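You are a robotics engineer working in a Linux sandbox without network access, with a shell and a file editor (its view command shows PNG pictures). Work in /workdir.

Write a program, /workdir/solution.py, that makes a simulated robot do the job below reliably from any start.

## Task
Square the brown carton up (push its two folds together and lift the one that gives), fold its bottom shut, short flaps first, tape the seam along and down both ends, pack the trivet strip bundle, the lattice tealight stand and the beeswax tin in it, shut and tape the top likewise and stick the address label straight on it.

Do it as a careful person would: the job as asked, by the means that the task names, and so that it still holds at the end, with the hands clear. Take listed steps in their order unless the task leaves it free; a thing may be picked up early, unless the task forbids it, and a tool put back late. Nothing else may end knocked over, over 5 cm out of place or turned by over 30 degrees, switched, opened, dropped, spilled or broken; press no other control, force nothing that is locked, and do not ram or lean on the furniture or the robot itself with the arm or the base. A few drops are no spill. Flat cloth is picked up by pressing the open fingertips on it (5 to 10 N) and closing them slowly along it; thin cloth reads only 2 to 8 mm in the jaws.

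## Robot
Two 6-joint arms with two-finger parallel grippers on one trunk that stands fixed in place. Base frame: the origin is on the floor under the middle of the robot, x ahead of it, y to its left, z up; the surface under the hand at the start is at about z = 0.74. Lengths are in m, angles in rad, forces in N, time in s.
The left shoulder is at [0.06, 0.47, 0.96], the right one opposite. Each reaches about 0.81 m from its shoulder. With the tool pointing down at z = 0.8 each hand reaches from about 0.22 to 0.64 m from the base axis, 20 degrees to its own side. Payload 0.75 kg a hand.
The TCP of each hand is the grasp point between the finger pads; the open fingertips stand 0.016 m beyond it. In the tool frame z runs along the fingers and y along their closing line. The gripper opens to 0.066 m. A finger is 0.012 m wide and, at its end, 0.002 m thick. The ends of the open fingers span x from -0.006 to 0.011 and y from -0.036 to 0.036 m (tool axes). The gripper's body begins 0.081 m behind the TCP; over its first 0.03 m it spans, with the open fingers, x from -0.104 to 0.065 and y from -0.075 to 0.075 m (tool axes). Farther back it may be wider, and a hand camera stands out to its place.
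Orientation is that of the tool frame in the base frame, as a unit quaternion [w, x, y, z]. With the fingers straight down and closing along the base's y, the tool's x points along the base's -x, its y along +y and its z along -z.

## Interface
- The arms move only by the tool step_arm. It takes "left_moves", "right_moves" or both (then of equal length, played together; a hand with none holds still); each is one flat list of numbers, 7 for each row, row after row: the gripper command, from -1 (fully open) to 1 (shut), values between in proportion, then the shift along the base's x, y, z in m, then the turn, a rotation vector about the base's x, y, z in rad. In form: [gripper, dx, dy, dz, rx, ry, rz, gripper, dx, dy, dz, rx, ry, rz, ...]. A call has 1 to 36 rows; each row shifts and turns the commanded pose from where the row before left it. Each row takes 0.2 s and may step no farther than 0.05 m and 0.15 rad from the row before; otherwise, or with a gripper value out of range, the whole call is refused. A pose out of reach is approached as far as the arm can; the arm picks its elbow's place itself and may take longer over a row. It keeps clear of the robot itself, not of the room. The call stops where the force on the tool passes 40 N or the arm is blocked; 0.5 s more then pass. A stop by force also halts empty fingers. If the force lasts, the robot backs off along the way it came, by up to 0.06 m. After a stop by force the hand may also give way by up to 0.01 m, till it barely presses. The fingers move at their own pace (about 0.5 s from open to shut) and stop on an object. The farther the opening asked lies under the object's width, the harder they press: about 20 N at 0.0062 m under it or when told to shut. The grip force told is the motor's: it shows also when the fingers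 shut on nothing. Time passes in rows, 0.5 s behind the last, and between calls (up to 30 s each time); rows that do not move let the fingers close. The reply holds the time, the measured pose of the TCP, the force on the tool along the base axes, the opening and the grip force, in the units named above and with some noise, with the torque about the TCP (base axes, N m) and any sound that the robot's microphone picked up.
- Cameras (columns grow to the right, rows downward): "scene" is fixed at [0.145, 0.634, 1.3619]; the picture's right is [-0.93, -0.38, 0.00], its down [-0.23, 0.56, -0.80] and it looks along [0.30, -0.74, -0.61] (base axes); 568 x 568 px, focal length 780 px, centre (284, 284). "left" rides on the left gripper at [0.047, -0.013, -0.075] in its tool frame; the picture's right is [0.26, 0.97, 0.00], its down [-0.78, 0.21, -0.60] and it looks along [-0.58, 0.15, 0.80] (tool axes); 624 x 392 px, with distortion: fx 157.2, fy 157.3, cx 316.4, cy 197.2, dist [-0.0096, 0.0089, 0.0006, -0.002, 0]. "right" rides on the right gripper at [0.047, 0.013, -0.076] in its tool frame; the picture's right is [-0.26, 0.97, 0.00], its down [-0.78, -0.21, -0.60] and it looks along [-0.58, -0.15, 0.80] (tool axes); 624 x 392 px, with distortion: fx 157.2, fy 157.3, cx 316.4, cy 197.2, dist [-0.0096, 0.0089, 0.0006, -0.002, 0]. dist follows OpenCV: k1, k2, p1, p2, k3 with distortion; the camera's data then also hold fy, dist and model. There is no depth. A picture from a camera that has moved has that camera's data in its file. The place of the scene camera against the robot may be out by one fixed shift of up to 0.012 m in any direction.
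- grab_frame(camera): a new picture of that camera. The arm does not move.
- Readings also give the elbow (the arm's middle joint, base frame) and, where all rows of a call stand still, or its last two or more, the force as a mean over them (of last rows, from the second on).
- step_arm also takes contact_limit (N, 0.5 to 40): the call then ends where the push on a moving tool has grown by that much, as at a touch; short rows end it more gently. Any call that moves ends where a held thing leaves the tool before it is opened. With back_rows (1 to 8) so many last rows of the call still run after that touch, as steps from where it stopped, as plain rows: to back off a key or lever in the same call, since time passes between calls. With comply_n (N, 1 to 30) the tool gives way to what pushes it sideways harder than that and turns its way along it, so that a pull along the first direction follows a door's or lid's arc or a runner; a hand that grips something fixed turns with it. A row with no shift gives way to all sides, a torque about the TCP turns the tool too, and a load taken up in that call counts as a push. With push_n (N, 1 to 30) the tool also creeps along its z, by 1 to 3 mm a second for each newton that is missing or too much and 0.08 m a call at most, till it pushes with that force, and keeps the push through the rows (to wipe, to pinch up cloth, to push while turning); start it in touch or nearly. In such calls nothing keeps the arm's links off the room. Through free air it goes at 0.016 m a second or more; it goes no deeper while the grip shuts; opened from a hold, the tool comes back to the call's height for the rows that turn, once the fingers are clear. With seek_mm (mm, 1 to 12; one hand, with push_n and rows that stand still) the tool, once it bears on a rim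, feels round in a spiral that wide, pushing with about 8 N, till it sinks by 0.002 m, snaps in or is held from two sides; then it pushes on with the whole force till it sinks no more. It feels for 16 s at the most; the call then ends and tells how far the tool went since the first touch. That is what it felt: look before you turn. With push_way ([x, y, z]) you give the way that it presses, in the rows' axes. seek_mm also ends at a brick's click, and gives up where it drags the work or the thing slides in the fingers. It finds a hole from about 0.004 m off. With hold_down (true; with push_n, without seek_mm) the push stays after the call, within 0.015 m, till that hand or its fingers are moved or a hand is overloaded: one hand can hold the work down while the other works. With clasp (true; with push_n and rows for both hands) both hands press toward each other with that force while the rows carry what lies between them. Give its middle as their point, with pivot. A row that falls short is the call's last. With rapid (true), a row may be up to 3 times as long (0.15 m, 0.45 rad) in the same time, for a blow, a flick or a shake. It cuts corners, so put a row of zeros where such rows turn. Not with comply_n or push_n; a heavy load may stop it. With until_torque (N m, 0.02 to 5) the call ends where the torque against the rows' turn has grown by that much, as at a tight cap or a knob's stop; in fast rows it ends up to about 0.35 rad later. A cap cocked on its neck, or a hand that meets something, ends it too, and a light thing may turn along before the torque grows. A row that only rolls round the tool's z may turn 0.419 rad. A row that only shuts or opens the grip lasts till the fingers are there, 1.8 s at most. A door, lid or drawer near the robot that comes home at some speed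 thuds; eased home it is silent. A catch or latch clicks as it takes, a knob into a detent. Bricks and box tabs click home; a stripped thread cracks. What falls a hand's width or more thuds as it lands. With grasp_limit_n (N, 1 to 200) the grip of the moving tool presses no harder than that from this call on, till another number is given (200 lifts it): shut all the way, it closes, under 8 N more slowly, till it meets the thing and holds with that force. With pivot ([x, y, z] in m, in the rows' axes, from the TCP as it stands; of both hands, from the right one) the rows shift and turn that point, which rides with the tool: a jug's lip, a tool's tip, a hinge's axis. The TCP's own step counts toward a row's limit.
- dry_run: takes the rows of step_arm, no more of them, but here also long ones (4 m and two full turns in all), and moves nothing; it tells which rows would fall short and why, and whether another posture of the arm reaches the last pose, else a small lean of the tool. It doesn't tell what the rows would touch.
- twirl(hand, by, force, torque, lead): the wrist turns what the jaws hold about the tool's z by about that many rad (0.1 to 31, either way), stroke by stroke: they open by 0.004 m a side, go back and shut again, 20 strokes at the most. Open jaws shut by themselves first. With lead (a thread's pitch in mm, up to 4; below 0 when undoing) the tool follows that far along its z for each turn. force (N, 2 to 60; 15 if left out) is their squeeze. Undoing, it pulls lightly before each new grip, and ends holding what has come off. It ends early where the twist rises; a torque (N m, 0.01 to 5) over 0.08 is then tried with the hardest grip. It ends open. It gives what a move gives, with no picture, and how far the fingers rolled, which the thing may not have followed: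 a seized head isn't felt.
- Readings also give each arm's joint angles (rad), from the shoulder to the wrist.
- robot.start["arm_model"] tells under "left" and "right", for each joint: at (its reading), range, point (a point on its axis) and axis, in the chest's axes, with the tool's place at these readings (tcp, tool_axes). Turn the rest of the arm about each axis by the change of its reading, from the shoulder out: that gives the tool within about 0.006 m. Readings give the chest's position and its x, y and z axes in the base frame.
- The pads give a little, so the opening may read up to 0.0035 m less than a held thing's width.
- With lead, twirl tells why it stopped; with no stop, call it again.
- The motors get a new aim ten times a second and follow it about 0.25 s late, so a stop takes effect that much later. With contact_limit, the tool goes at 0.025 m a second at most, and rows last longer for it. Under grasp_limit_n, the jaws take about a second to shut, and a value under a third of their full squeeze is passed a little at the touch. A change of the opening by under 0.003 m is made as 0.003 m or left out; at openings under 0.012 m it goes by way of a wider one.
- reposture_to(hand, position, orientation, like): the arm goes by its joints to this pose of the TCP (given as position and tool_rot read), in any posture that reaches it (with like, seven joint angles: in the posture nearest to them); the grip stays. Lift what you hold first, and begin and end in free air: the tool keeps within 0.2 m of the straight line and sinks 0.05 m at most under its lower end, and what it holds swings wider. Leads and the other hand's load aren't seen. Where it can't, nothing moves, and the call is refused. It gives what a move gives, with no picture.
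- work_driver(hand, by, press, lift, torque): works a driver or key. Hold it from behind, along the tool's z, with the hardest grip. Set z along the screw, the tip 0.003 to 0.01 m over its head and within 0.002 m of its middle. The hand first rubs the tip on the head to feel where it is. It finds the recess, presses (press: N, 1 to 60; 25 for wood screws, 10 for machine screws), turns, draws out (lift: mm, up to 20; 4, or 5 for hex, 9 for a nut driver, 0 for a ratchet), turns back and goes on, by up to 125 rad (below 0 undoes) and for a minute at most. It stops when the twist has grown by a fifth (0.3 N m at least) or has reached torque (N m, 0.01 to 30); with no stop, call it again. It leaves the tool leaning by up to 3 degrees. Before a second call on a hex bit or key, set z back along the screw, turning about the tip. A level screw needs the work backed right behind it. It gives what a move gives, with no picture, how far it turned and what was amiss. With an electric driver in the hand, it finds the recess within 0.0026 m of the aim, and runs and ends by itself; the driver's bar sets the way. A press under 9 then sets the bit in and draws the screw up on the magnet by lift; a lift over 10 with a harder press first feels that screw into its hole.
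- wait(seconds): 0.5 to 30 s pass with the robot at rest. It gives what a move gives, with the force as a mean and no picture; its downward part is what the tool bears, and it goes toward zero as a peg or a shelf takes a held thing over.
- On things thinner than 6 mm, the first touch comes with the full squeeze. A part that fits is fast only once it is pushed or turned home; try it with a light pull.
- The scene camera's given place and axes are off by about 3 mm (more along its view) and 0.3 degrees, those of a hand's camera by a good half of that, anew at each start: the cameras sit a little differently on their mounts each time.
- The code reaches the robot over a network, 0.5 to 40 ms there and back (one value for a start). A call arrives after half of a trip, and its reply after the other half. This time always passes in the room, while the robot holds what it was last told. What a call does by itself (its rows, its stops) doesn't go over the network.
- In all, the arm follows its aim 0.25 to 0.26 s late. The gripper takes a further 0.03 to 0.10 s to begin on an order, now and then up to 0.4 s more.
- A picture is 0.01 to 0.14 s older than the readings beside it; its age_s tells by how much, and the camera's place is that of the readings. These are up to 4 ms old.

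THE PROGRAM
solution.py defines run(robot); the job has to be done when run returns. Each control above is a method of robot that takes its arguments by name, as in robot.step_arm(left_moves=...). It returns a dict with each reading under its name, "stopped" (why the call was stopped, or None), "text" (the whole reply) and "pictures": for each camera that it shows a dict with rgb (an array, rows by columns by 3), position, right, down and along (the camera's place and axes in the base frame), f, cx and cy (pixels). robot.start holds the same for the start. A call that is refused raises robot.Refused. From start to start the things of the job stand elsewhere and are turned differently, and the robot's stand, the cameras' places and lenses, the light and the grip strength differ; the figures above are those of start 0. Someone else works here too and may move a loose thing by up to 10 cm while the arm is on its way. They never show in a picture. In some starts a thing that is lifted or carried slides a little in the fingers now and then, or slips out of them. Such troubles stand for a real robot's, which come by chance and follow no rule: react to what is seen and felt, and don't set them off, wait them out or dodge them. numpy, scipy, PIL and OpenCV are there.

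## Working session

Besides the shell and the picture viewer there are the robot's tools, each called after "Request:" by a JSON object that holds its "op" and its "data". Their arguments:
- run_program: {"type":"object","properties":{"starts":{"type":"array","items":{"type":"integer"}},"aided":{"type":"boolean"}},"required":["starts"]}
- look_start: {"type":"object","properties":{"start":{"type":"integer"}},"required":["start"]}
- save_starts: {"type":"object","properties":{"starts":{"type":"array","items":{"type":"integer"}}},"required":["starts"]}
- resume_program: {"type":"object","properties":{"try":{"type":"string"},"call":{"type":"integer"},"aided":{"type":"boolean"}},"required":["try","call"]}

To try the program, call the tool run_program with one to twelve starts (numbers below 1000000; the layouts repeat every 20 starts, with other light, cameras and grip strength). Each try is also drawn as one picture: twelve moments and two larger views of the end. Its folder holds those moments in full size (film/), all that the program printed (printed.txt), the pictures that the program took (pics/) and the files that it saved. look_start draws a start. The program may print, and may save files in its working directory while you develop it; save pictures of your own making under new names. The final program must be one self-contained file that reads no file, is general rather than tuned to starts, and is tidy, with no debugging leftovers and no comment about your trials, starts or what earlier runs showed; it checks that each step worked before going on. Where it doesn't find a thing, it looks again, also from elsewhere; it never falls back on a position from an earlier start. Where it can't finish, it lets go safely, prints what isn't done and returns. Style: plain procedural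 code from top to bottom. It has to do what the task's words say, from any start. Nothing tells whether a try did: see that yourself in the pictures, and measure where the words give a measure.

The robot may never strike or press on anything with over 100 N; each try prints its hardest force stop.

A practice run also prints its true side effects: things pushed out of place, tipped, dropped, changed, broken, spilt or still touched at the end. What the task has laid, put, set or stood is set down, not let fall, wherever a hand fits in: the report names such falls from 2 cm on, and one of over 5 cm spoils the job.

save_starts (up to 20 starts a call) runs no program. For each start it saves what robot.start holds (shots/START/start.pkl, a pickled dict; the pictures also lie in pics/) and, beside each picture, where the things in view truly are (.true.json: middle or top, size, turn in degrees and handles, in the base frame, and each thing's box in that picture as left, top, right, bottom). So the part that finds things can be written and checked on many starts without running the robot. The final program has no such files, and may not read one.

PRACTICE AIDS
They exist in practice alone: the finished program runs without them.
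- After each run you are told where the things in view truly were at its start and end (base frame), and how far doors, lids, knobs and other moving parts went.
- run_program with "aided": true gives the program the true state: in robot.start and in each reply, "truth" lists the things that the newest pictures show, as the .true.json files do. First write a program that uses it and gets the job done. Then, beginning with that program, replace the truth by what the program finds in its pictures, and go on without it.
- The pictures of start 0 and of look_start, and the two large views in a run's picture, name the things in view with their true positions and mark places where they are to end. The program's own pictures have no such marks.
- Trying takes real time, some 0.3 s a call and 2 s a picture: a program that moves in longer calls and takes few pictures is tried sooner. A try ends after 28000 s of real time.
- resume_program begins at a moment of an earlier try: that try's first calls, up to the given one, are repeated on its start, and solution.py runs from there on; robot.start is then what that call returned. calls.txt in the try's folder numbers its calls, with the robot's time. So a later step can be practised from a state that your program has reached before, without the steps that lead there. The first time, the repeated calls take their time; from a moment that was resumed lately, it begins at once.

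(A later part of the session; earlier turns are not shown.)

```bash
cd /workdir/dev/src; cat h_tape.py i_pack.py j_label.py z_run.py
```

```text
# ---------------------------------------------------------------- taping
# The gun's x runs along its handle to its head and its y toward its roll. It is gripped from
# above as it lies, and swings down in the fingers as it is lifted. While it is held, GUN has
# its place in the tool's axes and how far it is turned there.

ROLLER, ROLLER_RADIUS = vec(0.235, -0.0335, 0), 0.012
GUN_BOXES = [(NIL, np.eye(3), vec(0.058, 0.0095, 0.0135)),
             *[(vec(0.13, 0.028, 0), about(Z, a), vec(0.053, 0.0105, 0.024)) for a in np.arange(0, 180, 22.5)],
             (vec(0.155, 0.005, -0.027), np.eye(3), vec(0.085, 0.03, 0.002))]


def in_hand(state):
    return state[:3], rotation(state[3:]) @ np.column_stack([Z, Y, -X])


def measure_gun(first=False):
    """Fits the gun's handle and roll to a picture from the hand that holds it."""
    def model(y):
        return seen_from(as_boxes(moved(moved(GUN_BOXES, *in_hand(GUN["state"] + y)), *pose("right"))), *camera_pose(picture))

    box, place, direction = edge_points(as_boxes(GUN_BOXES)[2], 0.003)
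    edges = [column[(box == 0) | (box < 9) & (direction[:, 0] == 0)] for column in (box, place, direction)]
    picture = take("right")
    for widening in (1, 2.5, 4)[first:]:
        spread = vec(0.002 * widening, 0.001, 0.003 * widening, 0.06, 0.05 * widening, 0.015)
        fit = max((fit_edges(picture, picture["card"], edges, model, np.diag(spread ** 2)) for _ in range(5)),
                  key=lambda f: f["score"])
        if opening("right") > 0.015 and fit["share"] > 0.62:
            GUN["state"] = GUN["state"] + fit["y"]
            return
    raise RuntimeError("the tape gun is not in the hand as it should be")


def gun_arc(rise, head=0.244, length=0.252, lean=20):
    """The pose of the hand that holds the gun's handle while its head rests on the table."""
    place, way = THING["gun"][0], compass(THING["gun"][1])
    p = place + (head - length * cos(rise)) * way + (TABLE + 0.015 + 0.014 * cos(rise) + length * sin(rise)) * Z
    lean = min(lean, 400 * (p[0] - 0.24))
    return p, frame(sin(lean) * way - cos(lean) * Z, -way)


def drawn_in(p):
    """A point nearer to the robot, from where the hanging gun gets past the leaflet."""
    return vec(min(p[0], 0.36), *p[1:])


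def take_gun():
    def lift():
        return [gun_arc(rise, 0.244 - 0.0015 * rise) for rise in range(0, 73, 4)]

    for _ in range(3):
        reach({"right": [(lift()[0][0] + 0.1 * Z, lift()[0][1], OPEN), *lift()]})
        if refind("gun", "right"):
            break
        search_for("gun")
    else:
        raise RuntimeError("the tape gun does not lie still")
    go({"right": (lift()[0][0] + 0.04 * Z, lift()[0][1], 0.05)})
    settle("right", within=0.002)
    go({"right": lift()[0]}, step=0.015)
    go({"right": (None, None, 0)}, still=3)
    GUN["state"] = vec(-0.006, 0, 0.016, 0, 0.05, 0)
    play({"right": lift()}, free=False)
    shift({"right": 0.07 * Z}, step=0.012, still=2)
    measure_gun(first=True)
    go({"right": (drawn_in(ARM["right"]["p"]),)}, step=0.025)


def put_gun():
    p, R = in_hand(GUN["state"])
    arc = [gun_arc(rise, 0.244, (p + R @ ROLLER)[2] + 0.01, 20 + rise / 6) for rise in range(76, -1, -4)]
    go({"right": (drawn_in(arc[0][0]) + 0.04 * Z, arc[0][1])}, step=0.02)
    go({"right": (arc[0][0] + 0.04 * Z,)}, step=0.02)
    go({"right": arc[0]}, step=0.01, free=False)
    play({"right": arc}, free=False)
    go({"right": (None, None, 0.05)}, still=2)
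    GUN.clear()
    shift({"right": 0.1 * Z}, step=0.02)


def on_seam(ahead, up):
    """The point so far to the right of the upper seam's middle and so high above it."""
    return carton()[0] + ahead * seamwise() + (LID + up) * Z


def seamwise():
    return unit(level(outward(carton()[1], "right")))


def gun_aim(ahead, up, lean, push=NIL):
    """Puts the roller's middle at a point by the seam, with the handle leaning to the right."""
    head, roll = -cos(lean) * Z - sin(lean) * seamwise(), sin(lean) * Z - cos(lean) * seamwise()
    p, axes = in_hand(GUN["state"])
    swung = unit(axes[:, 0] * vec(1, 0, 1))
    R = np.column_stack([head, roll, np.cross(head, roll)]) @ np.array([swung, Y, np.cross(swung, Y)])
    return on_seam(ahead, up) - R @ (p + axes @ ROLLER), R, 0, push


def holding_aim(ahead, up, push=NIL):
    """Puts the left fingertips on both sides of a point by the seam."""
    return *tip_at(on_seam(ahead, up), frame(seamwise() - Z, Z)), 0.054, push


def hold_flaps():
    reach({"left": [(*holding_aim(-0.1, 0.08)[:2], OPEN), holding_aim(-0.08, 0), holding_aim(-0.13, -0.05)]})
    look("left", slide=0.001)
    go({"left": holding_aim(-0.08, 0.055)})
    settle("left", within=0.002)
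    for up, force in ((0.035, 1), (0.02, 5), (0.002, 9)):
        go({"left": holding_aim(-0.08, up, -force * Z)}, step=0.008, free=False)
    expect(flaps=dict.fromkeys(upper_flaps(), 90))
    look("left", slide=0.003)
    if fingertips("left")[2] > on_seam(0, 0.008)[2]:
        raise RuntimeError("the long flaps would not lie flat")


def tape_along(force):
    """Rolls from the middle of the seam out over its right end."""
    go({"right": gun_aim(0.02, 0.04, 18)}, step=0.02)
    measure_gun()
    go({"right": gun_aim(-0.002, 0.024, 18)}, step=0.015)
    settle("right", within=0.002)
    go({"right": gun_aim(-0.002, ROLLER_RADIUS, 18, -2 * Z)}, step=0.005, free=False)
    go({"right": gun_aim(-0.002, ROLLER_RADIUS, 18, -force * Z)}, still=1)
    up = ROLLER_RADIUS + lag("right")[2]
    play({"right": [gun_aim(x, up, 18 - 60 * x, -force * Z) for x in np.r_[-0.002, -0.002:0.135:0.005]]})
    go({"right": gun_aim(0.15, 0.015, 20)}, step=0.01, free=False)


def tape_down(force):
    """Rolls down the right end wall while the left hand backs the other one."""
    def aims(depth, back, push):
        return {"left": holding_aim(-END - 0.006 - back, -0.036, push * seamwise()),
                "right": gun_aim(END + ROLLER_RADIUS + back + felt, -depth, 88, -push * seamwise())}

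    felt = 0
    go({"left": holding_aim(-0.08, 0.015)}, free=False)
    go({"left": holding_aim(-0.135, 0.015), "right": gun_aim(0.15, 0.01, 55)})
    go(aims(0.012, 0.022, 0))
    for depth in (0.019, 0.015):
        measure_gun()
        go(aims(depth, 0.009, 0), step=0.01, free=False)
        settle(*HANDS, within=0.002)
        go(aims(depth, 0, 1), step=0.004, free=False)
        go(aims(depth, 0, force), still=1)
        felt += (lag("right") - lag("left")) @ seamwise()
    measure_gun()
    go(aims(0.05, 0, force), step=0.004)
    go(aims(0.045, 0.02, 0), step=0.01, free=False)
    go({"right": gun_aim(0.22, -0.02, 50)}, step=0.02)


def bare_spots(picture):
    """How many pieces of the seam's right half, and of the wall below it, show no tape."""
    across = np.cross(Z, seamwise()) * vec(-0.045, 0.045, -0.015, -0.006, 0.006, 0.015)[:, None]
    middles = [on_seam(x, 0) for x in np.arange(0.009, END, 0.0184)] + [on_seam(END, -z) for z in (0.013, 0.028, 0.044)]
    eye, axes = camera_pose(picture)
    rgb = lookup(picture["rgb"].astype("f4") + 3, project(picture, (np.array(middles)[:, None] + across - eye) @ axes))
    warmth = np.log(rgb[..., 0] / rgb[..., 2])
    print('   tape',(np.sort(warmth[:, 2:])[:, -2] - warmth[:, :2].min(1)).round(2))
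    return np.count_nonzero(np.sort(warmth[:, 2:])[:, -2] - warmth[:, :2].min(1) < 0.3)


def tape_half():
    """Tapes the right half of the upper seam and down the end wall, again if tape is missing."""
    go_home(*HANDS)
    take_gun()
    for force in (7.5, 9, 10.5):
        go({"right": gun_aim(0.28, 0.04, 8)}, step=0.025)
        hold_flaps()
        tape_along(force)
        tape_down(force)
        go({"right": gun_aim(0.29, TABLE + 0.05 - on_seam(0, 0)[2], 8), "left": holding_aim(-0.16, 0.06)}, step=0.02)
        bare = bare_spots(look("right", slide=0.004)[0])
        if not bare:
            break
    put_gun()
    if bare > 1:
        raise RuntimeError("the tape would not stick")




# ---------------------------------------------------------------- packing

SLOTS = {"trivet": ((0.02, 0.023), (-0.02, 0.023), (-0.026, 0.023), (0.02, 0.02), (-0.02, 0.02)),
         "tin": ((-0.04, -0.036), (-0.036, -0.036)), "stand": ((0.028, -0.035), (0.033, -0.035))}
FLOOR = 0.012


def finger_at(hand, point):
    """Shut fingertips by a long flap, a little to the left of the given point, where both arms reach."""
    slant = 0.15 * hinge(long_flaps()[hand])[1] - (0.7 if hand == "left" else -0.4) * seamwise()
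    return *tip_at(point - 0.04 * seamwise(), frame(-Z - slant, Z + 0.5 * SIDE[hand] * X)), 0


def lever(aim, angles, force):
    """Leads the long flaps through the angles, each hand pushing as hard as its flap turns out to need."""
    forces = dict.fromkeys(HANDS, force)
    for angle in angles:
        ways = {hand: np.sign(angles[0] - angles[-1]) * on_flap(long_flaps()[hand], angle, 0)[1] for hand in HANDS}
        go({hand: (*aim(hand, angle), forces[hand] * ways[hand]) for hand in HANDS}, step=0.004, free=False)
        for hand in HANDS:
            forces[hand] = np.clip(forces[hand] - 0.7 * ways[hand] @ spring(hand) @ lag(hand), 0, 10)
        print('   lever',round(angle),[(round(forces[h],1),(lag(h)*1000).round(0)) for h in HANDS])


def splay():
    """Bends the long flaps outward and holds them there, so that a hand fits in between."""
    def aim(hand, angle, back=0.0, up=0.0):
        point, normal = on_flap(long_flaps()[hand], max(angle, -88) if hand == "left" else angle, 0.054)
        return finger_at(hand, point - (0.004 + back) * normal + up * Z)

    approach(lambda hand: [aim(hand, 0, 0.015, 0.04), aim(hand, -100)], 0.05, slide=0.001)
    first = max(carton()[3][upper_flaps()[:2]])
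    go(both(aim, first, 0.018, 0.04))
    go(both(aim, first, 0.018), step=0.015)
    settle(*HANDS, within=0.002)
    go(both(aim, first), step=0.006, free=False)
    lever(aim, np.linspace(first, -100, 16)[1:], 1.5)
    call("wait", seconds=30)
    play({hand: [(*aim(hand, a, 0.002), (a + 55) / 15 * Z) for a in range(-95, -54, 8)]
          + [aim(hand, -40, 0.015, up) for up in (0.01, 0.04)] for hand in HANDS}, free=False)
    go({hand: (*aim(hand, -40, 0.015, 0.07)[:2], OPEN) for hand in HANDS})
    expect(flaps=dict(zip(long_flaps().values(), (-54, -62))))
    look(slide=0.006, yaw=3, flaps=dict.fromkeys(long_flaps().values(), 6))
    check_flaps(long_flaps().values(), -90, -38)


def unsplay():
    """Lifts the long flaps by their free edges and bends them back until they stay upright."""
    def aim(hand, angle, back=0.0, up=0.0):
        flap = long_flaps()[hand]
        angle = max(angle, carton()[3][flap])
        out = 0.006 + back + 0.018 * sin(max(angle, 0))
        return finger_at(hand, on_flap(flap, angle, FLAP)[0] + out * hinge(flap)[1] + (up - 0.016) * Z)

    first = min(carton()[3][upper_flaps()[:2]])
    approach(lambda hand: [aim(hand, first, 0.012, 0.04), aim(hand, 30)], 0.05, slide=0.001)
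    go(both(aim, first, 0.012, 0.04))
    go(both(aim, first, 0.012), step=0.015)
    settle(*HANDS, within=0.002)
    go(both(aim, first), step=0.006, free=False)
    lever(aim, np.linspace(first, 13, 12)[1:], 0)
    go(both(aim, -10, 0.01), step=0.006, free=False)
    go({hand: (*aim(hand, -10, 0.012, 0.06)[:2], OPEN) for hand in HANDS})
    expect(flaps=dict.fromkeys(long_flaps().values(), -5))
    look(slide=0.004, yaw=3, flaps=dict.fromkeys(long_flaps().values(), 6))
    check_flaps(long_flaps().values(), -20, 20)


def slots(name):
    p, R, _, _ = carton()
    return [(level(p) + along * seamwise() + across * away(R) + FLOOR * Z, heading(seamwise()))
            for along, across in SLOTS[name]]


def stepping_stones(name):
    """Places on the table from where the right hand can carry a good into the carton."""
    boxes = obstacles(name)
    landings = {lean: sorted((g for slot in slots(name) for g in grasps("right", name, *slot, lean, boxes)),
                             key=lambda g: -g[0]) for lean in LEANS}
    near = itertools.islice(table_places(name, level(carton()[0]) + vec(-0.05, 0.2, 0)), 80)
    usable = (place for place in near if any(
        route("right", name, place, grasps("right", name, *place, lean, boxes), ends, boxes)[0] > 0.0045
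        for lean, ends in landings.items() if ends))
    return itertools.islice(usable, 12)


def pack():
    """Sets the goods down side by side on the carton's floor, the trivet first if it can be."""
    def pack_one(name):
        return (carry(name, lambda: slots(name))
                or bring(name, lambda: stepping_stones(name)) and carry(name, lambda: slots(name)))

    go_home(*HANDS)
    for _ in SLOTS:
        waiting = [name for name in SLOTS if not THING[name][0][2]]
        if waiting and not any(pack_one(name) for name in waiting):
            raise RuntimeError(f"the {waiting[0]} cannot be brought into the carton")


# ---------------------------------------------------------------- the label
# A place of the label is its middle and the direction away from the end that is pinched.
# A pinch is the pitch and the twist of the left hand against it, and the side of the camera.

LABEL = vec(0.057, 0.038, 0.0002)
PINCHES = list(itertools.product((20, 24), (0, -12, -24, -36), (1, -1)))
FEEDER, PINCHED, HANGING = 0.075, 0.016, 0.098


def pinch_aim(middle, way, pinch, back=0.0, gap=None):
    pitch, twist, side = pinch
    R = about(np.cross(Z, way), pitch) @ about(Z, twist) @ frame(way, side * np.cross(Z, way))
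    return middle - (LABEL[0] - PINCHED) * way - R @ vec(0.0025, 0, TIP + back), R, gap


def label_goal():
    return on_seam(0, 0) + 0.027 * away(carton()[1]), seamwise()


def dab_aim(ahead, up, gap, force=0.0):
    """The right fingertips on the label, so far to the right of its middle."""
    middle, way = label_goal()
    return *touching(middle + ahead * way + up * Z, -Z, way, 12), gap, -force * Z


def peel_label():
    """Pinches the end that stands out of the feeder and brings the label over the carton."""
    def path(pinch):
        (place, yaw), (goal, along) = THING["label"], label_goal()
        middle, way = place + (TABLE + FEEDER) * Z, compass(yaw)
        free = middle - 0.02 * way + 0.11 * Z
        steps = [(middle - 0.03 * way + 0.09 * Z, way), (middle - 0.03 * way, way), (middle, way),
                 (middle - 0.015 * way + 0.015 * Z, way), (middle - 0.025 * way + 0.05 * Z, way)]
        steps += [(free + t * level(goal - free), compass(yaw + t * (heading(along) - yaw))) for t in np.linspace(0, 1, 20)]
        return [pinch_aim(*step, pinch) for step in steps + [(goal, along)]]

    def merit(pinch):
        room = hand_room(*path(pinch)[1][:2], obstacles("label"))
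        return min(best_posture("left", path(pinch))[0], 0.15, 10 * room) + 0.002 * pinch[1]

    for _ in range(3):
        pinch = max(PINCHES, key=merit)
        reach({"left": [(*path(pinch)[0][:2], OPEN), *path(pinch)]})
        if refind("label", "left"):
            break
        search_for("label")
    else:
        raise RuntimeError("the label does not lie still")
    aims = path(pinch)
    go({"left": (*aims[1][:2], 0.024)})
    settle("left")
    go({"left": aims[2]}, step=0.01)
    go({"left": (None, None, 0)}, still=3, free=False)
    for aim in aims[3:6]:
        go({"left": aim}, step=0.008, free=False)
    play({"left": aims[6:-1]})
    return pinch


def fit_label(picture, end, way, droop):
    """How far the label is shifted ahead and to the left and is turned, if the picture shows it."""
    def model(y):
        R = about(Z, heading(way)) @ about(Y, droop + y[3]) @ about(Z, y[2])
        return seen_from(as_boxes([(end + R @ vec(LABEL[0] - PINCHED + y[0], y[1], 0), R, LABEL)]), *camera_pose(picture))

    edges = edge_points(LABEL[None], 0.004)
    edges = [column[edges[1][:, 2] > 0] for column in edges]
    fit = max((fit_edges(picture, picture["white"], edges, model, np.diag(vec(0.004, 0.005, 6, 0.1 + droop / 10) ** 2))
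               for _ in range(5)), key=lambda f: f["score"])
    print('   label fit',fit["y"],round(fit["share"],2))
    return fit["y"][:3] if fit["share"] > 0.5 else None


def stick_label():
    """Lays the label beside the seam from its far end on, and presses it down all over."""
    def lowered(height, gap=None, back=0.0):
        middle, way = label_goal()
        end = middle + (LABEL[0] - np.sqrt(HANGING ** 2 - height ** 2)) * way + height * Z
        way = about(Z, -askew[2]) @ way
        return pinch_aim(end + (LABEL[0] - PINCHED - askew[0]) * way - askew[1] * np.cross(Z, way), way, pinch, back, gap)

    def view():
        return look("right", slide=0.002)[0], seamwise()

    for _ in range(3):
        go_home(*HANDS)
        pinch = peel_label()
        reach({"right": [dab_aim(0.09, 0.11, OPEN), dab_aim(0.05, 0, OPEN), dab_aim(-0.05, 0, OPEN)]})
        picture, way = view()
        askew = fit_label(picture, fingertips("left") + 0.0025 * pose("left")[1][:, 0], way, pinch[0] + 14)
        if askew is not None:
            break
    else:
        raise RuntimeError("the label is not in the hand")
    go({"left": lowered(0.064)}, step=0.01)
    settle("left")
    play({"left": [lowered(height) for height in np.linspace(0.06, 0.006, 14)]}, free=False)
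    go({"right": dab_aim(0.04, 0.025, 0.04)})
    settle("right", within=0.002)
    go({"right": dab_aim(0.04, 0, 0.04, 5)}, step=0.008, still=2)
    go({"left": lowered(0.01, 0.012)}, still=2, free=False)
    go({"left": lowered(0.01, 0.012, 0.03)}, step=0.005, free=False)
    go({"left": lowered(0.03, OPEN, 0.1)})
    for gap in (0.054, 0.02):
        play({"right": [dab_aim(ahead, up, gap, force) for ahead in np.linspace(0.047, -0.047, 6)
                        for up, force in ((0.01, 0), (0.01, 0), (0.002, 0), (0, 5), (0, 5), (0.002, 0), (0.01, 0))]}, free=False)
    go({"right": dab_aim(0.06, 0.09, OPEN)})
    picture, way = view()
    askew = fit_label(picture, label_goal()[0] - (LABEL[0] - PINCHED) * way, way, 0)
    if askew is None or abs(askew[2]) > 5:
        raise RuntimeError("the label does not lie straight")


# ---------------------------------------------------------------- the job

def begin(robot):
    LINK.update(robot=robot, reading=robot.start)
    BELIEF.update(x=np.zeros(45), P=np.zeros((45, 45)), axes=np.eye(3))
    for hand in HANDS:
        ARM[hand] = {"gap": OPEN, "bias": SAG, "load": []}
        adopt(hand)


def let_go():
    """Stops pushing, lays the gun down if it is held, and takes the open hands up and away."""
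    for hand in HANDS:
        if hand == "right" and GUN and opening(hand) > 0.015:
            go({hand: gun_aim(0.28, 0.04, 8)}, step=0.02, free=False)
            put_gun()
        with contextlib.suppress(RuntimeError):
            p, R = pose(hand)
            go({hand: (p - 0.03 * R[:, 2] + 0.02 * Z, R)}, step=0.01, free=False)
            go({hand: overhead(hand, ARM[hand]["p"], R)}, step=0.02, free=False)
        swing({hand: [at_home(hand, ARM[hand]["q"])]}, {hand: OPEN})
        reposture(hand, ARM[hand]["q"])
    GUN.clear()


def insist(step, *arguments):
    """Does a step; after a mishap it lets go, looks at the carton anew and tries again."""
    for _ in range(3):
        try:
            return step(*arguments)
        except RuntimeError as trouble:
            print(f"Trying again, as {trouble}.")
            let_go()
            look_from_above()
    return step(*arguments)


def turn(quarters):
    for _ in range(quarters):
        insist(turn_carton, upper_flap(-X))


def square_up():
    make_room(plan_site())
    insist(open_folds)
    insist(roll_over, onto_flaps, -Z)


def fold_shut():
    insist(crease_short_flaps)
    turn(1)
    insist(crease_long_flaps)
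    turn(1)


def fold_bottom():
    insist(start_short_flaps)
    fold_shut()


def tape_seam():
    insist(tape_half)
    turn(2)
    insist(tape_half)


def turn_over():
    insist(roll_over, onto_side, X)
    insist(roll_over, onto_bottom, Z)


def fill():
    SITE["spot"] = USUAL_SPOT
    insist(turn_carton, upper_flap(Y))
    insist(splay)
    insist(pack)
    insist(unsplay)


STEPS = (("find the things", find_everything), ("square the carton up", square_up),
         ("fold the bottom shut", fold_bottom), ("tape the bottom", tape_seam),
         ("turn the carton over", turn_over), ("pack the goods", fill), ("fold the top shut", fold_shut),
         ("tape the top", tape_seam), ("stick the label on", stick_label))


def run(robot):
    begin(robot)
    for done, (_, step) in enumerate(STEPS):
        try:
            step()
        except RuntimeError as trouble:
            print(f"Stopped, as {trouble}. Not done: {', '.join(name for name, _ in STEPS[done:])}.")
            break
    with contextlib.suppress(RuntimeError):
        let_go()
```

Request:
{"op": "run_program", "data": {"starts": [46,47,50,32,25,43], "aided": true}}

```text
start 46: the program ran to its end; ended at 937 s after 406 calls; force stops 0; side effects: none; picture: runs/087_start46/film.png
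truly, at the start (base frame, m): brown carton middle [0.382, -0.193, 0.742], turned -68.0 degrees; trivet strip bundle middle [0.341, 0.129, 0.749], turned 110.0 degrees; brown carton inside top [0.34, -0.209, 0.813], turned -68.0 degrees; lattice tealight stand middle [0.515, -0.025, 0.76], turned 95.0 degrees; beeswax tin middle [0.338, 0.01, 0.75], turned 103.0 degrees; address label middle [0.494, 0.19, 0.815], turned -90.0 degrees; brown carton back wall middle [0.433, -0.323, 0.751], turned to 178.0 degrees (shut 90.0, open 0.0); brown carton back bottom flap middle [0.353, -0.354, 0.751], turned to 0.0 degrees (shut 90.0, open 0.0); brown carton front bottom flap middle [0.301, -0.224, 0.742], turned to 0.0 degrees (shut 90.0, open 0.0); brown carton left wall middle [0.369, -0.16, 0.748], turned to 2.0 degrees (shut 90.0, open 0.0); brown carton left bottom flap middle [0.292, -0.19, 0.748], turned to 0.0 degrees (shut 90.0, open 0.0); brown carton back top flap middle [0.513, -0.291, 0.751], turned to 0.0 degrees (shut 90.0, open 0.0); brown carton front top flap middle [0.462, -0.161, 0.742], turned to 0.0 degrees (shut 90.0, open 0.0); brown carton left top flap middle [0.446, -0.13, 0.748], turned to 0.0 degrees (shut 90.0, open 0.0); label feeder middle [0.52, 0.19, 0.777], turned -90.0 degrees; red tape gun middle [0.476, -0.491, 0.769], turned 13.0 degrees
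truly, at the end (base frame, m): brown carton middle [0.381, -0.16, 0.861], turned 92.0 degrees; trivet strip bundle middle [0.341, 0.129, 0.749], turned 110.0 degrees; brown carton inside top [0.31, -0.163, 0.906], turned 92.0 degrees; lattice tealight stand middle [0.511, -0.003, 0.76], turned 135.0 degrees; beeswax tin middle [0.408, 0.043, 0.75], turned 163.0 degrees; address label middle [0.494, 0.19, 0.815], turned -90.0 degrees; red tape gun middle [0.342, -0.417, 0.767], turned 108.0 degrees; brown carton front bottom flap middle [0.346, -0.161, 0.912], turned to 90.3 degrees (shut 90.0, open 0.0); brown carton back bottom flap middle [0.273, -0.162, 0.912], turned to 90.3 degrees (shut 90.0, open 0.0); brown carton back wall middle [0.238, -0.164, 0.861], turned to 90.7 degrees (shut 90.0, open 0.0); brown carton right wall middle [0.306, -0.055, 0.861], turned to 89.3 degrees (shut 90.0, open 0.0); brown carton right bottom flap middle [0.307, -0.091, 0.908], turned to 90.0 degrees (shut 90.0, open 0.0); label feeder middle [0.52, 0.19, 0.777], turned -90.0 degrees
truly, parts that move: brown carton back wall turns from 90 (shut) to 0 (open) degrees: 178 at the start, 45 to 178 on the way, 90.7 at the end; brown carton back bottom flap turns from 90 (shut) to 0 (open) degrees: 0 at the start, 0 to 90.3 on the way, 90.3 at the end; brown carton front bottom flap turns from 90 (shut) to 0 (open) degrees: 0 at the start, 0 to 90.4 on the way, 90.3 at the end; brown carton left wall turns from 90 (shut) to 0 (open) degrees: 2 at the start, 2 to 135 on the way, 89.3 at the end; brown carton left bottom flap turns from 90 (shut) to 0 (open) degrees: 0 at the start, 0 to 139.9 on the way, 90 at the end; brown carton back top flap turns from 90 (shut) to 0 (open) degrees: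 0 at the start, -0.3 to 1.2 on the way, -0.2 at the end; brown carton front top flap turns from 90 (shut) to 0 (open) degrees: 0 at the start, 0 to 2 on the way, 1.4 at the end; brown carton left top flap turns from 90 (shut) to 0 (open) degrees: 0 at the start, 0 to 1.2 on the way, 1.2 at the end

start 47: the program ran to its end; ended at 1075 s after 547 calls; force stops 0; side effects: none; picture: runs/087_start47/film.png
truly, at the start (base frame, m): brown carton middle [0.418, -0.23, 0.742], turned -76.0 degrees; trivet strip bundle middle [0.403, -0.016, 0.749], turned -155.0 degrees; brown carton inside top [0.374, -0.241, 0.813], turned -76.0 degrees; lattice tealight stand middle [0.612, -0.034, 0.76], turned -63.0 degrees; beeswax tin middle [0.298, 0.088, 0.75], turned -9.0 degrees; address label middle [0.449, 0.116, 0.815], turned -91.0 degrees; brown carton back wall middle [0.451, -0.366, 0.751], turned to 178.0 degrees (shut 90.0, open 0.0); brown carton back bottom flap middle [0.367, -0.387, 0.751], turned to 0.0 degrees (shut 90.0, open 0.0); brown carton back top flap middle [0.535, -0.346, 0.751], turned to 0.0 degrees (shut 90.0, open 0.0); label feeder middle [0.475, 0.115, 0.777], turned -91.0 degrees; brown carton front bottom flap middle [0.334, -0.251, 0.742], turned to 0.0 degrees (shut 90.0, open 0.0); brown carton left wall middle [0.409, -0.196, 0.748], turned to 2.0 degrees (shut 90.0, open 0.0); brown carton front top flap middle [0.502, -0.21, 0.742], turned to 0.0 degrees (shut 90.0, open 0.0); brown carton left bottom flap middle [0.329, -0.216, 0.748], turned to 0.0 degrees (shut 90.0, open 0.0); brown carton left top flap middle [0.49, -0.177, 0.748], turned to 0.0 degrees (shut 90.0, open 0.0); red tape gun middle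 [0.469, -0.632, 0.769], turned 7.0 degrees
truly, at the end (base frame, m): brown carton middle [0.389, -0.169, 0.792], turned -93.0 degrees; trivet strip bundle middle [0.341, -0.189, 0.757], turned 87.0 degrees; brown carton inside top [0.318, -0.165, 0.748], turned -93.0 degrees; lattice tealight stand middle [0.612, -0.034, 0.76], turned -63.0 degrees; beeswax tin middle [0.29, -0.12, 0.757], turned 138.0 degrees; address label middle [0.449, 0.116, 0.815], turned -91.0 degrees; brown carton right top flap middle [0.312, -0.275, 0.875], turned to 0.2 degrees (shut 90.0, open 0.0); brown carton left top flap middle [0.323, -0.062, 0.875], turned to -0.0 degrees (shut 90.0, open 0.0); brown carton front top flap middle [0.42, -0.171, 0.86], turned to -61.5 degrees (shut 90.0, open 0.0); brown carton right wall middle [0.311, -0.275, 0.792], turned to 87.3 degrees (shut 90.0, open 0.0); brown carton back top flap middle [0.216, -0.166, 0.863], turned to -55.8 degrees (shut 90.0, open 0.0); label feeder middle [0.475, 0.115, 0.777], turned -91.0 degrees; brown carton left wall middle [0.323, -0.062, 0.792], turned to 87.3 degrees (shut 90.0, open 0.0); brown carton right bottom flap middle [0.312, -0.239, 0.746], turned to 89.8 degrees (shut 90.0, open 0.0); brown carton back wall middle [0.245, -0.168, 0.792], turned to 92.7 degrees (shut 90.0, open 0.0); brown carton front bottom flap middle [0.354, -0.167, 0.742], turned to 90.2 degrees (shut 90.0, open 0.0)
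truly, parts that move: brown carton back wall turns from 90 (shut) to 0 (open) degrees: 178 at the start, 45 to 178 on the way, 92.7 at the end; brown carton back bottom flap turns from 90 (shut) to 0 (open) degrees: 0 at the start, -1.5 to 90.6 on the way, 90.2 at the end; brown carton back top flap turns from 90 (shut) to 0 (open) degrees: 0 at the start, -94.4 to 2.4 on the way, -55.8 at the end; brown carton front bottom flap turns from 90 (shut) to 0 (open) degrees: 0 at the start, -1.3 to 90.6 on the way, 90.2 at the end; brown carton left wall turns from 90 (shut) to 0 (open) degrees: 2 at the start, 2 to 135 on the way, 87.3 at the end; brown carton front top flap turns from 90 (shut) to 0 (open) degrees: 0 at the start, -103.6 to 2.6 on the way, -61.5 at the end; brown carton left bottom flap turns from 90 (shut) to 0 (open) degrees: 0 at the start, 0 to 139.8 on the way, 89.8 at the end; brown carton left top flap turns from 90 (shut) to 0 (open) degrees: 0 at the start, 0 to 0 on the way, -0 at the end

start 50: the program ran to its end; ended at 1253 s after 642 calls; force stops 4, the hardest at 41 N; side effects: none; picture: runs/087_start50/film.png
truly, at the start (base frame, m): brown carton middle [0.418, -0.13, 0.742], turned 89.0 degrees; trivet strip bundle middle [0.376, 0.225, 0.749], turned -73.0 degrees; brown carton inside top [0.462, -0.131, 0.813], turned 89.0 degrees; lattice tealight stand middle [0.257, 0.16, 0.76], turned -104.0 degrees; beeswax tin middle [0.263, 0.266, 0.75], turned 165.0 degrees; address label middle [0.49, 0.25, 0.815], turned -90.0 degrees; brown carton front top flap middle [0.331, -0.129, 0.742], turned to 0.0 degrees (shut 90.0, open 0.0); brown carton left top flap middle [0.335, -0.164, 0.748], turned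 to 0.0 degrees (shut 90.0, open 0.0); brown carton back top flap middle [0.334, 0.011, 0.751], turned to 0.0 degrees (shut 90.0, open 0.0); brown carton left wall middle [0.417, -0.165, 0.748], turned to 2.0 degrees (shut 90.0, open 0.0); brown carton back wall middle [0.42, 0.01, 0.751], turned to 178.0 degrees (shut 90.0, open 0.0); brown carton left bottom flap middle [0.5, -0.167, 0.748], turned to 0.0 degrees (shut 90.0, open 0.0); brown carton front bottom flap middle [0.504, -0.132, 0.742], turned to 0.0 degrees (shut 90.0, open 0.0); brown carton back bottom flap middle [0.506, 0.008, 0.751], turned to 0.0 degrees (shut 90.0, open 0.0); label feeder middle [0.516, 0.25, 0.777], turned -90.0 degrees; leaflet middle [0.704, -0.12, 0.873], turned -90.0 degrees
truly, at the end (base frame, m): brown carton middle [0.288, -0.185, 0.792], turned 86.0 degrees; trivet strip bundle middle [0.386, -0.206, 0.756], turned -95.0 degrees; lattice tealight stand middle [0.321, -0.234, 0.767], turned -94.0 degrees; address label middle [0.49, 0.25, 0.815], turned -90.0 degrees; brown carton left top flap middle [0.352, -0.296, 0.875], turned to 1.4 degrees (shut 90.0, open 0.0); brown carton back top flap middle [0.436, -0.196, 0.878], turned to -7.5 degrees (shut 90.0, open 0.0); brown carton right top flap middle [0.368, -0.084, 0.875], turned to 1.5 degrees (shut 90.0, open 0.0); red tape gun middle [0.425, -0.459, 0.769], turned 11.0 degrees; brown carton left wall middle [0.352, -0.297, 0.792], turned to 89.6 degrees (shut 90.0, open 0.0); brown carton front top flap middle [0.291, -0.185, 0.879], turned to 4.8 degrees (shut 90.0, open 0.0); label feeder middle [0.516, 0.25, 0.777], turned -90.0 degrees; brown carton back wall middle [0.432, -0.195, 0.792], turned to 90.4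 degrees (shut 90.0, open 0.0); brown carton right wall middle [0.369, -0.084, 0.792], turned to 89.6 degrees (shut 90.0, open 0.0); brown carton left bottom flap middle [0.354, -0.261, 0.745], turned to 89.7 degrees (shut 90.0, open 0.0); brown carton back bottom flap middle [0.396, -0.192, 0.742], turned to 90.0 degrees (shut 90.0, open 0.0); brown carton right bottom flap middle [0.366, -0.119, 0.745], turned to 89.7 degrees (shut 90.0, open 0.0)
truly, parts that move: brown carton front top flap turns from 90 (shut) to 0 (open) degrees: 0 at the start, -92.2 to 23 on the way, 4.8 at the end; brown carton left top flap turns from 90 (shut) to 0 (open) degrees: 0 at the start, 0 to 2.6 on the way, 1.4 at the end; brown carton back top flap turns from 90 (shut) to 0 (open) degrees: 0 at the start, -103 to 12.8 on the way, -7.5 at the end; brown carton left wall turns from 90 (shut) to 0 (open) degrees: 2 at the start, 2 to 135 on the way, 89.6 at the end; brown carton back wall turns from 90 (shut) to 0 (open) degrees: 178 at the start, 45 to 178 on the way, 90.4 at the end; brown carton left bottom flap turns from 90 (shut) to 0 (open) degrees: 0 at the start, 0 to 140.6 on the way, 89.7 at the end; brown carton front bottom flap turns from 90 (shut) to 0 (open) degrees: 0 at the start, 0 to 90.3 on the way, 90 at the end; brown carton back bottom flap turns from 90 (shut) to 0 (open) degrees: 0 at the start, -0.2 to 90.3 on the way, 90 at the end

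start 32: the program ran to its end; ended at 1800 s after 942 calls; force stops 0; side effects: none; picture: runs/087_start32/film.png
truly, at the start (base frame, m): brown carton middle [0.364, -0.141, 0.742], turned -100.0 degrees; trivet strip bundle middle [0.266, 0.237, 0.749], turned 9.0 degrees; brown carton inside top [0.321, -0.134, 0.813], turned -100.0 degrees; lattice tealight stand middle [0.446, 0.078, 0.76], turned -22.0 degrees; beeswax tin middle [0.318, 0.063, 0.75], turned 94.0 degrees; address label middle [0.44, 0.2, 0.815], turned -90.0 degrees; brown carton left bottom flap middle [0.289, -0.092, 0.748], turned to 0.0 degrees (shut 90.0, open 0.0); brown carton left wall middle [0.37, -0.107, 0.748], turned to 2.0 degrees (shut 90.0, open 0.0); brown carton front bottom flap middle [0.279, -0.126, 0.742], turned to 0.0 degrees (shut 90.0, open 0.0); brown carton back bottom flap middle [0.256, -0.264, 0.751], turned to 0.0 degrees (shut 90.0, open 0.0); brown carton back wall middle [0.341, -0.279, 0.751], turned to 178.0 degrees (shut 90.0, open 0.0); brown carton left top flap middle [0.452, -0.121, 0.748], turned to 0.0 degrees (shut 90.0, open 0.0); brown carton front top flap middle [0.45, -0.156, 0.742], turned to 0.0 degrees (shut 90.0, open 0.0); brown carton right bottom flap middle [0.253, -0.3, 0.744], turned to -0.0 degrees (shut 90.0, open 0.0); brown carton right wall middle [0.335, -0.314, 0.744], turned to 2.0 degrees (shut 90.0, open 0.0); label feeder middle [0.466, 0.2, 0.777], turned -90.0 degrees
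truly, at the end (base frame, m): brown carton middle [0.393, -0.166, 0.792], turned -87.0 degrees; address label middle [0.351, -0.168, 0.845], turned -176.0 degrees; red tape gun middle [0.413, -0.528, 0.769], turned 10.0 degrees; brown carton right top flap middle [0.325, -0.241, 0.839], turned to 90.0 degrees (shut 90.0, open 0.0); brown carton right wall middle [0.327, -0.277, 0.792], turned to 89.5 degrees (shut 90.0, open 0.0); brown carton front top flap middle [0.357, -0.168, 0.843], turned to 90.3 degrees (shut 90.0, open 0.0); brown carton back top flap middle [0.285, -0.173, 0.843], turned to 90.3 degrees (shut 90.0, open 0.0); brown carton back wall middle [0.249, -0.175, 0.792], turned to 90.5 degrees (shut 90.0, open 0.0); brown carton left top flap middle [0.317, -0.099, 0.839], turned to 90.0 degrees (shut 90.0, open 0.0); leaflet middle [0.654, -0.17, 0.873], turned -90.0 degrees
truly, parts that move: brown carton left bottom flap turns from 90 (shut) to 0 (open) degrees: 0 at the start, -0.1 to 139.7 on the way, 89.7 at the end; brown carton left wall turns from 90 (shut) to 0 (open) degrees: 2 at the start, 2 to 135 on the way, 89.5 at the end; brown carton front bottom flap turns from 90 (shut) to 0 (open) degrees: 0 at the start, -0.5 to 90.4 on the way, 90 at the end; brown carton back bottom flap turns from 90 (shut) to 0 (open) degrees: 0 at the start, 0 to 90.3 on the way, 90 at the end; brown carton back wall turns from 90 (shut) to 0 (open) degrees: 178 at the start, 45 to 178 on the way, 90.5 at the end; brown carton left top flap turns from 90 (shut) to 0 (open) degrees: 0 at the start, 0 to 140 on the way, 90 at the end; brown carton front top flap turns from 90 (shut) to 0 (open) degrees: 0 at the start, -101.2 to 90.4 on the way, 90.3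 at the end; brown carton right bottom flap turns from 90 (shut) to 0 (open) degrees: -0 at the start, -0 to 140.3 on the way, 89.7 at the end

start 25: the program ran to its end; ended at 686 s after 341 calls; force stops 0; side effects: none; picture: runs/087_start25/film.png
truly, at the start (base frame, m): brown carton middle [0.272, -0.1, 0.742], turned -79.0 degrees; trivet strip bundle middle [0.411, 0.157, 0.749], turned 84.0 degrees; brown carton inside top [0.228, -0.108, 0.813], turned -79.0 degrees; lattice tealight stand middle [0.438, 0.007, 0.76], turned 8.0 degrees; beeswax tin middle [0.339, 0.096, 0.75], turned -4.0 degrees; address label middle [0.526, 0.139, 0.815], turned -73.0 degrees; brown carton back top flap middle [0.382, -0.221, 0.751], turned to 0.0 degrees (shut 90.0, open 0.0); brown carton back wall middle [0.297, -0.237, 0.751], turned to 178.0 degrees (shut 90.0, open 0.0); brown carton right top flap middle [0.385, -0.256, 0.744], turned to -0.0 degrees (shut 90.0, open 0.0); brown carton right wall middle [0.304, -0.272, 0.744], turned to 2.0 degrees (shut 90.0, open 0.0); brown carton front top flap middle [0.357, -0.084, 0.742], turned to 0.0 degrees (shut 90.0, open 0.0); brown carton left top flap middle [0.346, -0.05, 0.748], turned to 0.0 degrees (shut 90.0, open 0.0); label feeder middle [0.551, 0.147, 0.777], turned -73.0 degrees; brown carton left wall middle [0.265, -0.065, 0.748], turned to 2.0 degrees (shut 90.0, open 0.0); brown carton back bottom flap middle [0.213, -0.253, 0.751], turned to 0.0 degrees (shut 90.0, open 0.0); brown carton right bottom flap middle [0.223, -0.287, 0.744], turned to -0.0 degrees (shut 90.0, open 0.0)
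truly, at the end (base frame, m): brown carton middle [0.386, -0.168, 0.792], turned -89.0 degrees; trivet strip bundle middle [0.411, 0.157, 0.749], turned 84.0 degrees; brown carton inside top [0.315, -0.169, 0.748], turned -89.0 degrees; lattice tealight stand middle [0.438, 0.007, 0.76], turned 8.0 degrees; beeswax tin middle [0.339, 0.096, 0.75], turned -4.0 degrees; address label middle [0.526, 0.139, 0.815], turned -73.0 degrees; brown carton right top flap middle [0.317, -0.277, 0.875], turned to 0.1 degrees (shut 90.0, open 0.0); brown carton left top flap middle [0.312, -0.063, 0.875], turned to 0.0 degrees (shut 90.0, open 0.0); brown carton front top flap middle [0.386, -0.168, 0.879], turned to 0.5 degrees (shut 90.0, open 0.0); brown carton back top flap middle [0.243, -0.173, 0.879], turned to 0.2 degrees (shut 90.0, open 0.0); brown carton right wall middle [0.317, -0.277, 0.792], turned to 89.3 degrees (shut 90.0, open 0.0); brown carton left wall middle [0.312, -0.063, 0.792], turned to 89.3 degrees (shut 90.0, open 0.0); brown carton right bottom flap middle [0.316, -0.241, 0.746], turned to 89.9 degrees (shut 90.0, open 0.0); brown carton back wall middle [0.243, -0.173, 0.792], turned to 90.7 degrees (shut 90.0, open 0.0); red tape gun middle [0.435, -0.549, 0.769], turned 25.0 degrees; label feeder middle [0.551, 0.147, 0.777], turned -73.0 degrees
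truly, parts that move: brown carton back top flap turns from 90 (shut) to 0 (open) degrees: 0 at the start, -0.3 to 2.5 on the way, 0.2 at the end; brown carton back wall turns from 90 (shut) to 0 (open) degrees: 178 at the start, 45 to 178 on the way, 90.7 at the end; brown carton right top flap turns from 90 (shut) to 0 (open) degrees: -0 at the start, -0 to 0.1 on the way, 0.1 at the end; brown carton right wall turns from 90 (shut) to 0 (open) degrees: 2 at the start, 2 to 135 on the way, 89.3 at the end; brown carton front top flap turns from 90 (shut) to 0 (open) degrees: 0 at the start, -0.2 to 1.7 on the way, 0.5 at the end; brown carton left top flap turns from 90 (shut) to 0 (open) degrees: 0 at the start, 0 to 0 on the way, 0 at the end; brown carton left wall turns from 90 (shut) to 0 (open) degrees: 2 at the start, 2 to 135 on the way, 89.3 at the end; brown carton back bottom flap turns from 90 (shut) to 0 (open) degrees: 0 at the start, 0 to 90.4 on the way, 90.3 at the end

start 43: the program ran to its end; ended at 1601 s after 815 calls; force stops 0; side effects: none; picture: runs/087_start43/film.png
truly, at the start (base frame, m): brown carton middle [0.406, -0.147, 0.742], turned -97.0 degrees; trivet strip bundle middle [0.382, 0.079, 0.749], turned 86.0 degrees; brown carton inside top [0.362, -0.141, 0.813], turned -97.0 degrees; lattice tealight stand middle [0.506, 0.057, 0.76], turned -37.0 degrees; beeswax tin middle [0.25, 0.019, 0.75], turned 80.0 degrees; address label middle [0.592, 0.118, 0.815], turned -91.0 degrees; brown carton left wall middle [0.411, -0.112, 0.748], turned to 2.0 degrees (shut 90.0, open 0.0); brown carton back wall middle [0.389, -0.285, 0.751], turned to 178.0 degrees (shut 90.0, open 0.0); brown carton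 front bottom flap middle [0.321, -0.136, 0.742], turned to 0.0 degrees (shut 90.0, open 0.0); brown carton left bottom flap middle [0.329, -0.102, 0.748], turned to 0.0 degrees (shut 90.0, open 0.0); brown carton back bottom flap middle [0.304, -0.275, 0.751], turned to 0.0 degrees (shut 90.0, open 0.0); brown carton front top flap middle [0.492, -0.157, 0.742], turned to 0.0 degrees (shut 90.0, open 0.0); brown carton left top flap middle [0.492, -0.122, 0.748], turned to 0.0 degrees (shut 90.0, open 0.0); brown carton back top flap middle [0.475, -0.296, 0.751], turned to 0.0 degrees (shut 90.0, open 0.0); leaflet middle [0.701, -0.186, 0.873], turned -86.0 degrees; label feeder middle [0.618, 0.118, 0.777], turned -91.0 degrees
truly, at the end (base frame, m): brown carton middle [0.394, -0.165, 0.792], turned -87.0 degrees; address label middle [0.351, -0.167, 0.845], turned -178.0 degrees; brown carton right top flap middle [0.325, -0.24, 0.839], turned to 90.0 degrees (shut 90.0, open 0.0); brown carton right wall middle [0.327, -0.276, 0.792], turned to 89.4 degrees (shut 90.0, open 0.0); red tape gun middle [0.52, -0.574, 0.769], turned 3.0 degrees; brown carton front top flap middle [0.358, -0.167, 0.843], turned to 90.3 degrees (shut 90.0, open 0.0); brown carton back top flap middle [0.286, -0.171, 0.843], turned to 90.3 degrees (shut 90.0, open 0.0); brown carton back wall middle [0.25, -0.173, 0.792], turned to 90.6 degrees (shut 90.0, open 0.0); brown carton left top flap middle [0.319, -0.098, 0.839], turned to 90.0 degrees (shut 90.0, open 0.0)
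truly, parts that move: brown carton left wall turns from 90 (shut) to 0 (open) degrees: 2 at the start, 2 to 135 on the way, 89.4 at the end; brown carton back wall turns from 90 (shut) to 0 (open) degrees: 178 at the start, 45 to 178 on the way, 90.6 at the end; brown carton front bottom flap turns from 90 (shut) to 0 (open) degrees: 0 at the start, -0.5 to 90.3 on the way, 90 at the end; brown carton left bottom flap turns from 90 (shut) to 0 (open) degrees: 0 at the start, 0 to 140.2 on the way, 89.7 at the end; brown carton back bottom flap turns from 90 (shut) to 0 (open) degrees: 0 at the start, 0 to 90.3 on the way, 90 at the end; brown carton front top flap turns from 90 (shut) to 0 (open) degrees: 0 at the start, -99 to 90.4 on the way, 90.3 at the end; brown carton left top flap turns from 90 (shut) to 0 (open) degrees: 0 at the start, 0 to 139.3 on the way, 90 at the end; brown carton back top flap turns from 90 (shut) to 0 (open) degrees: 0 at the start, -96.2 to 90.4 on the way, 90.3 at the end
```

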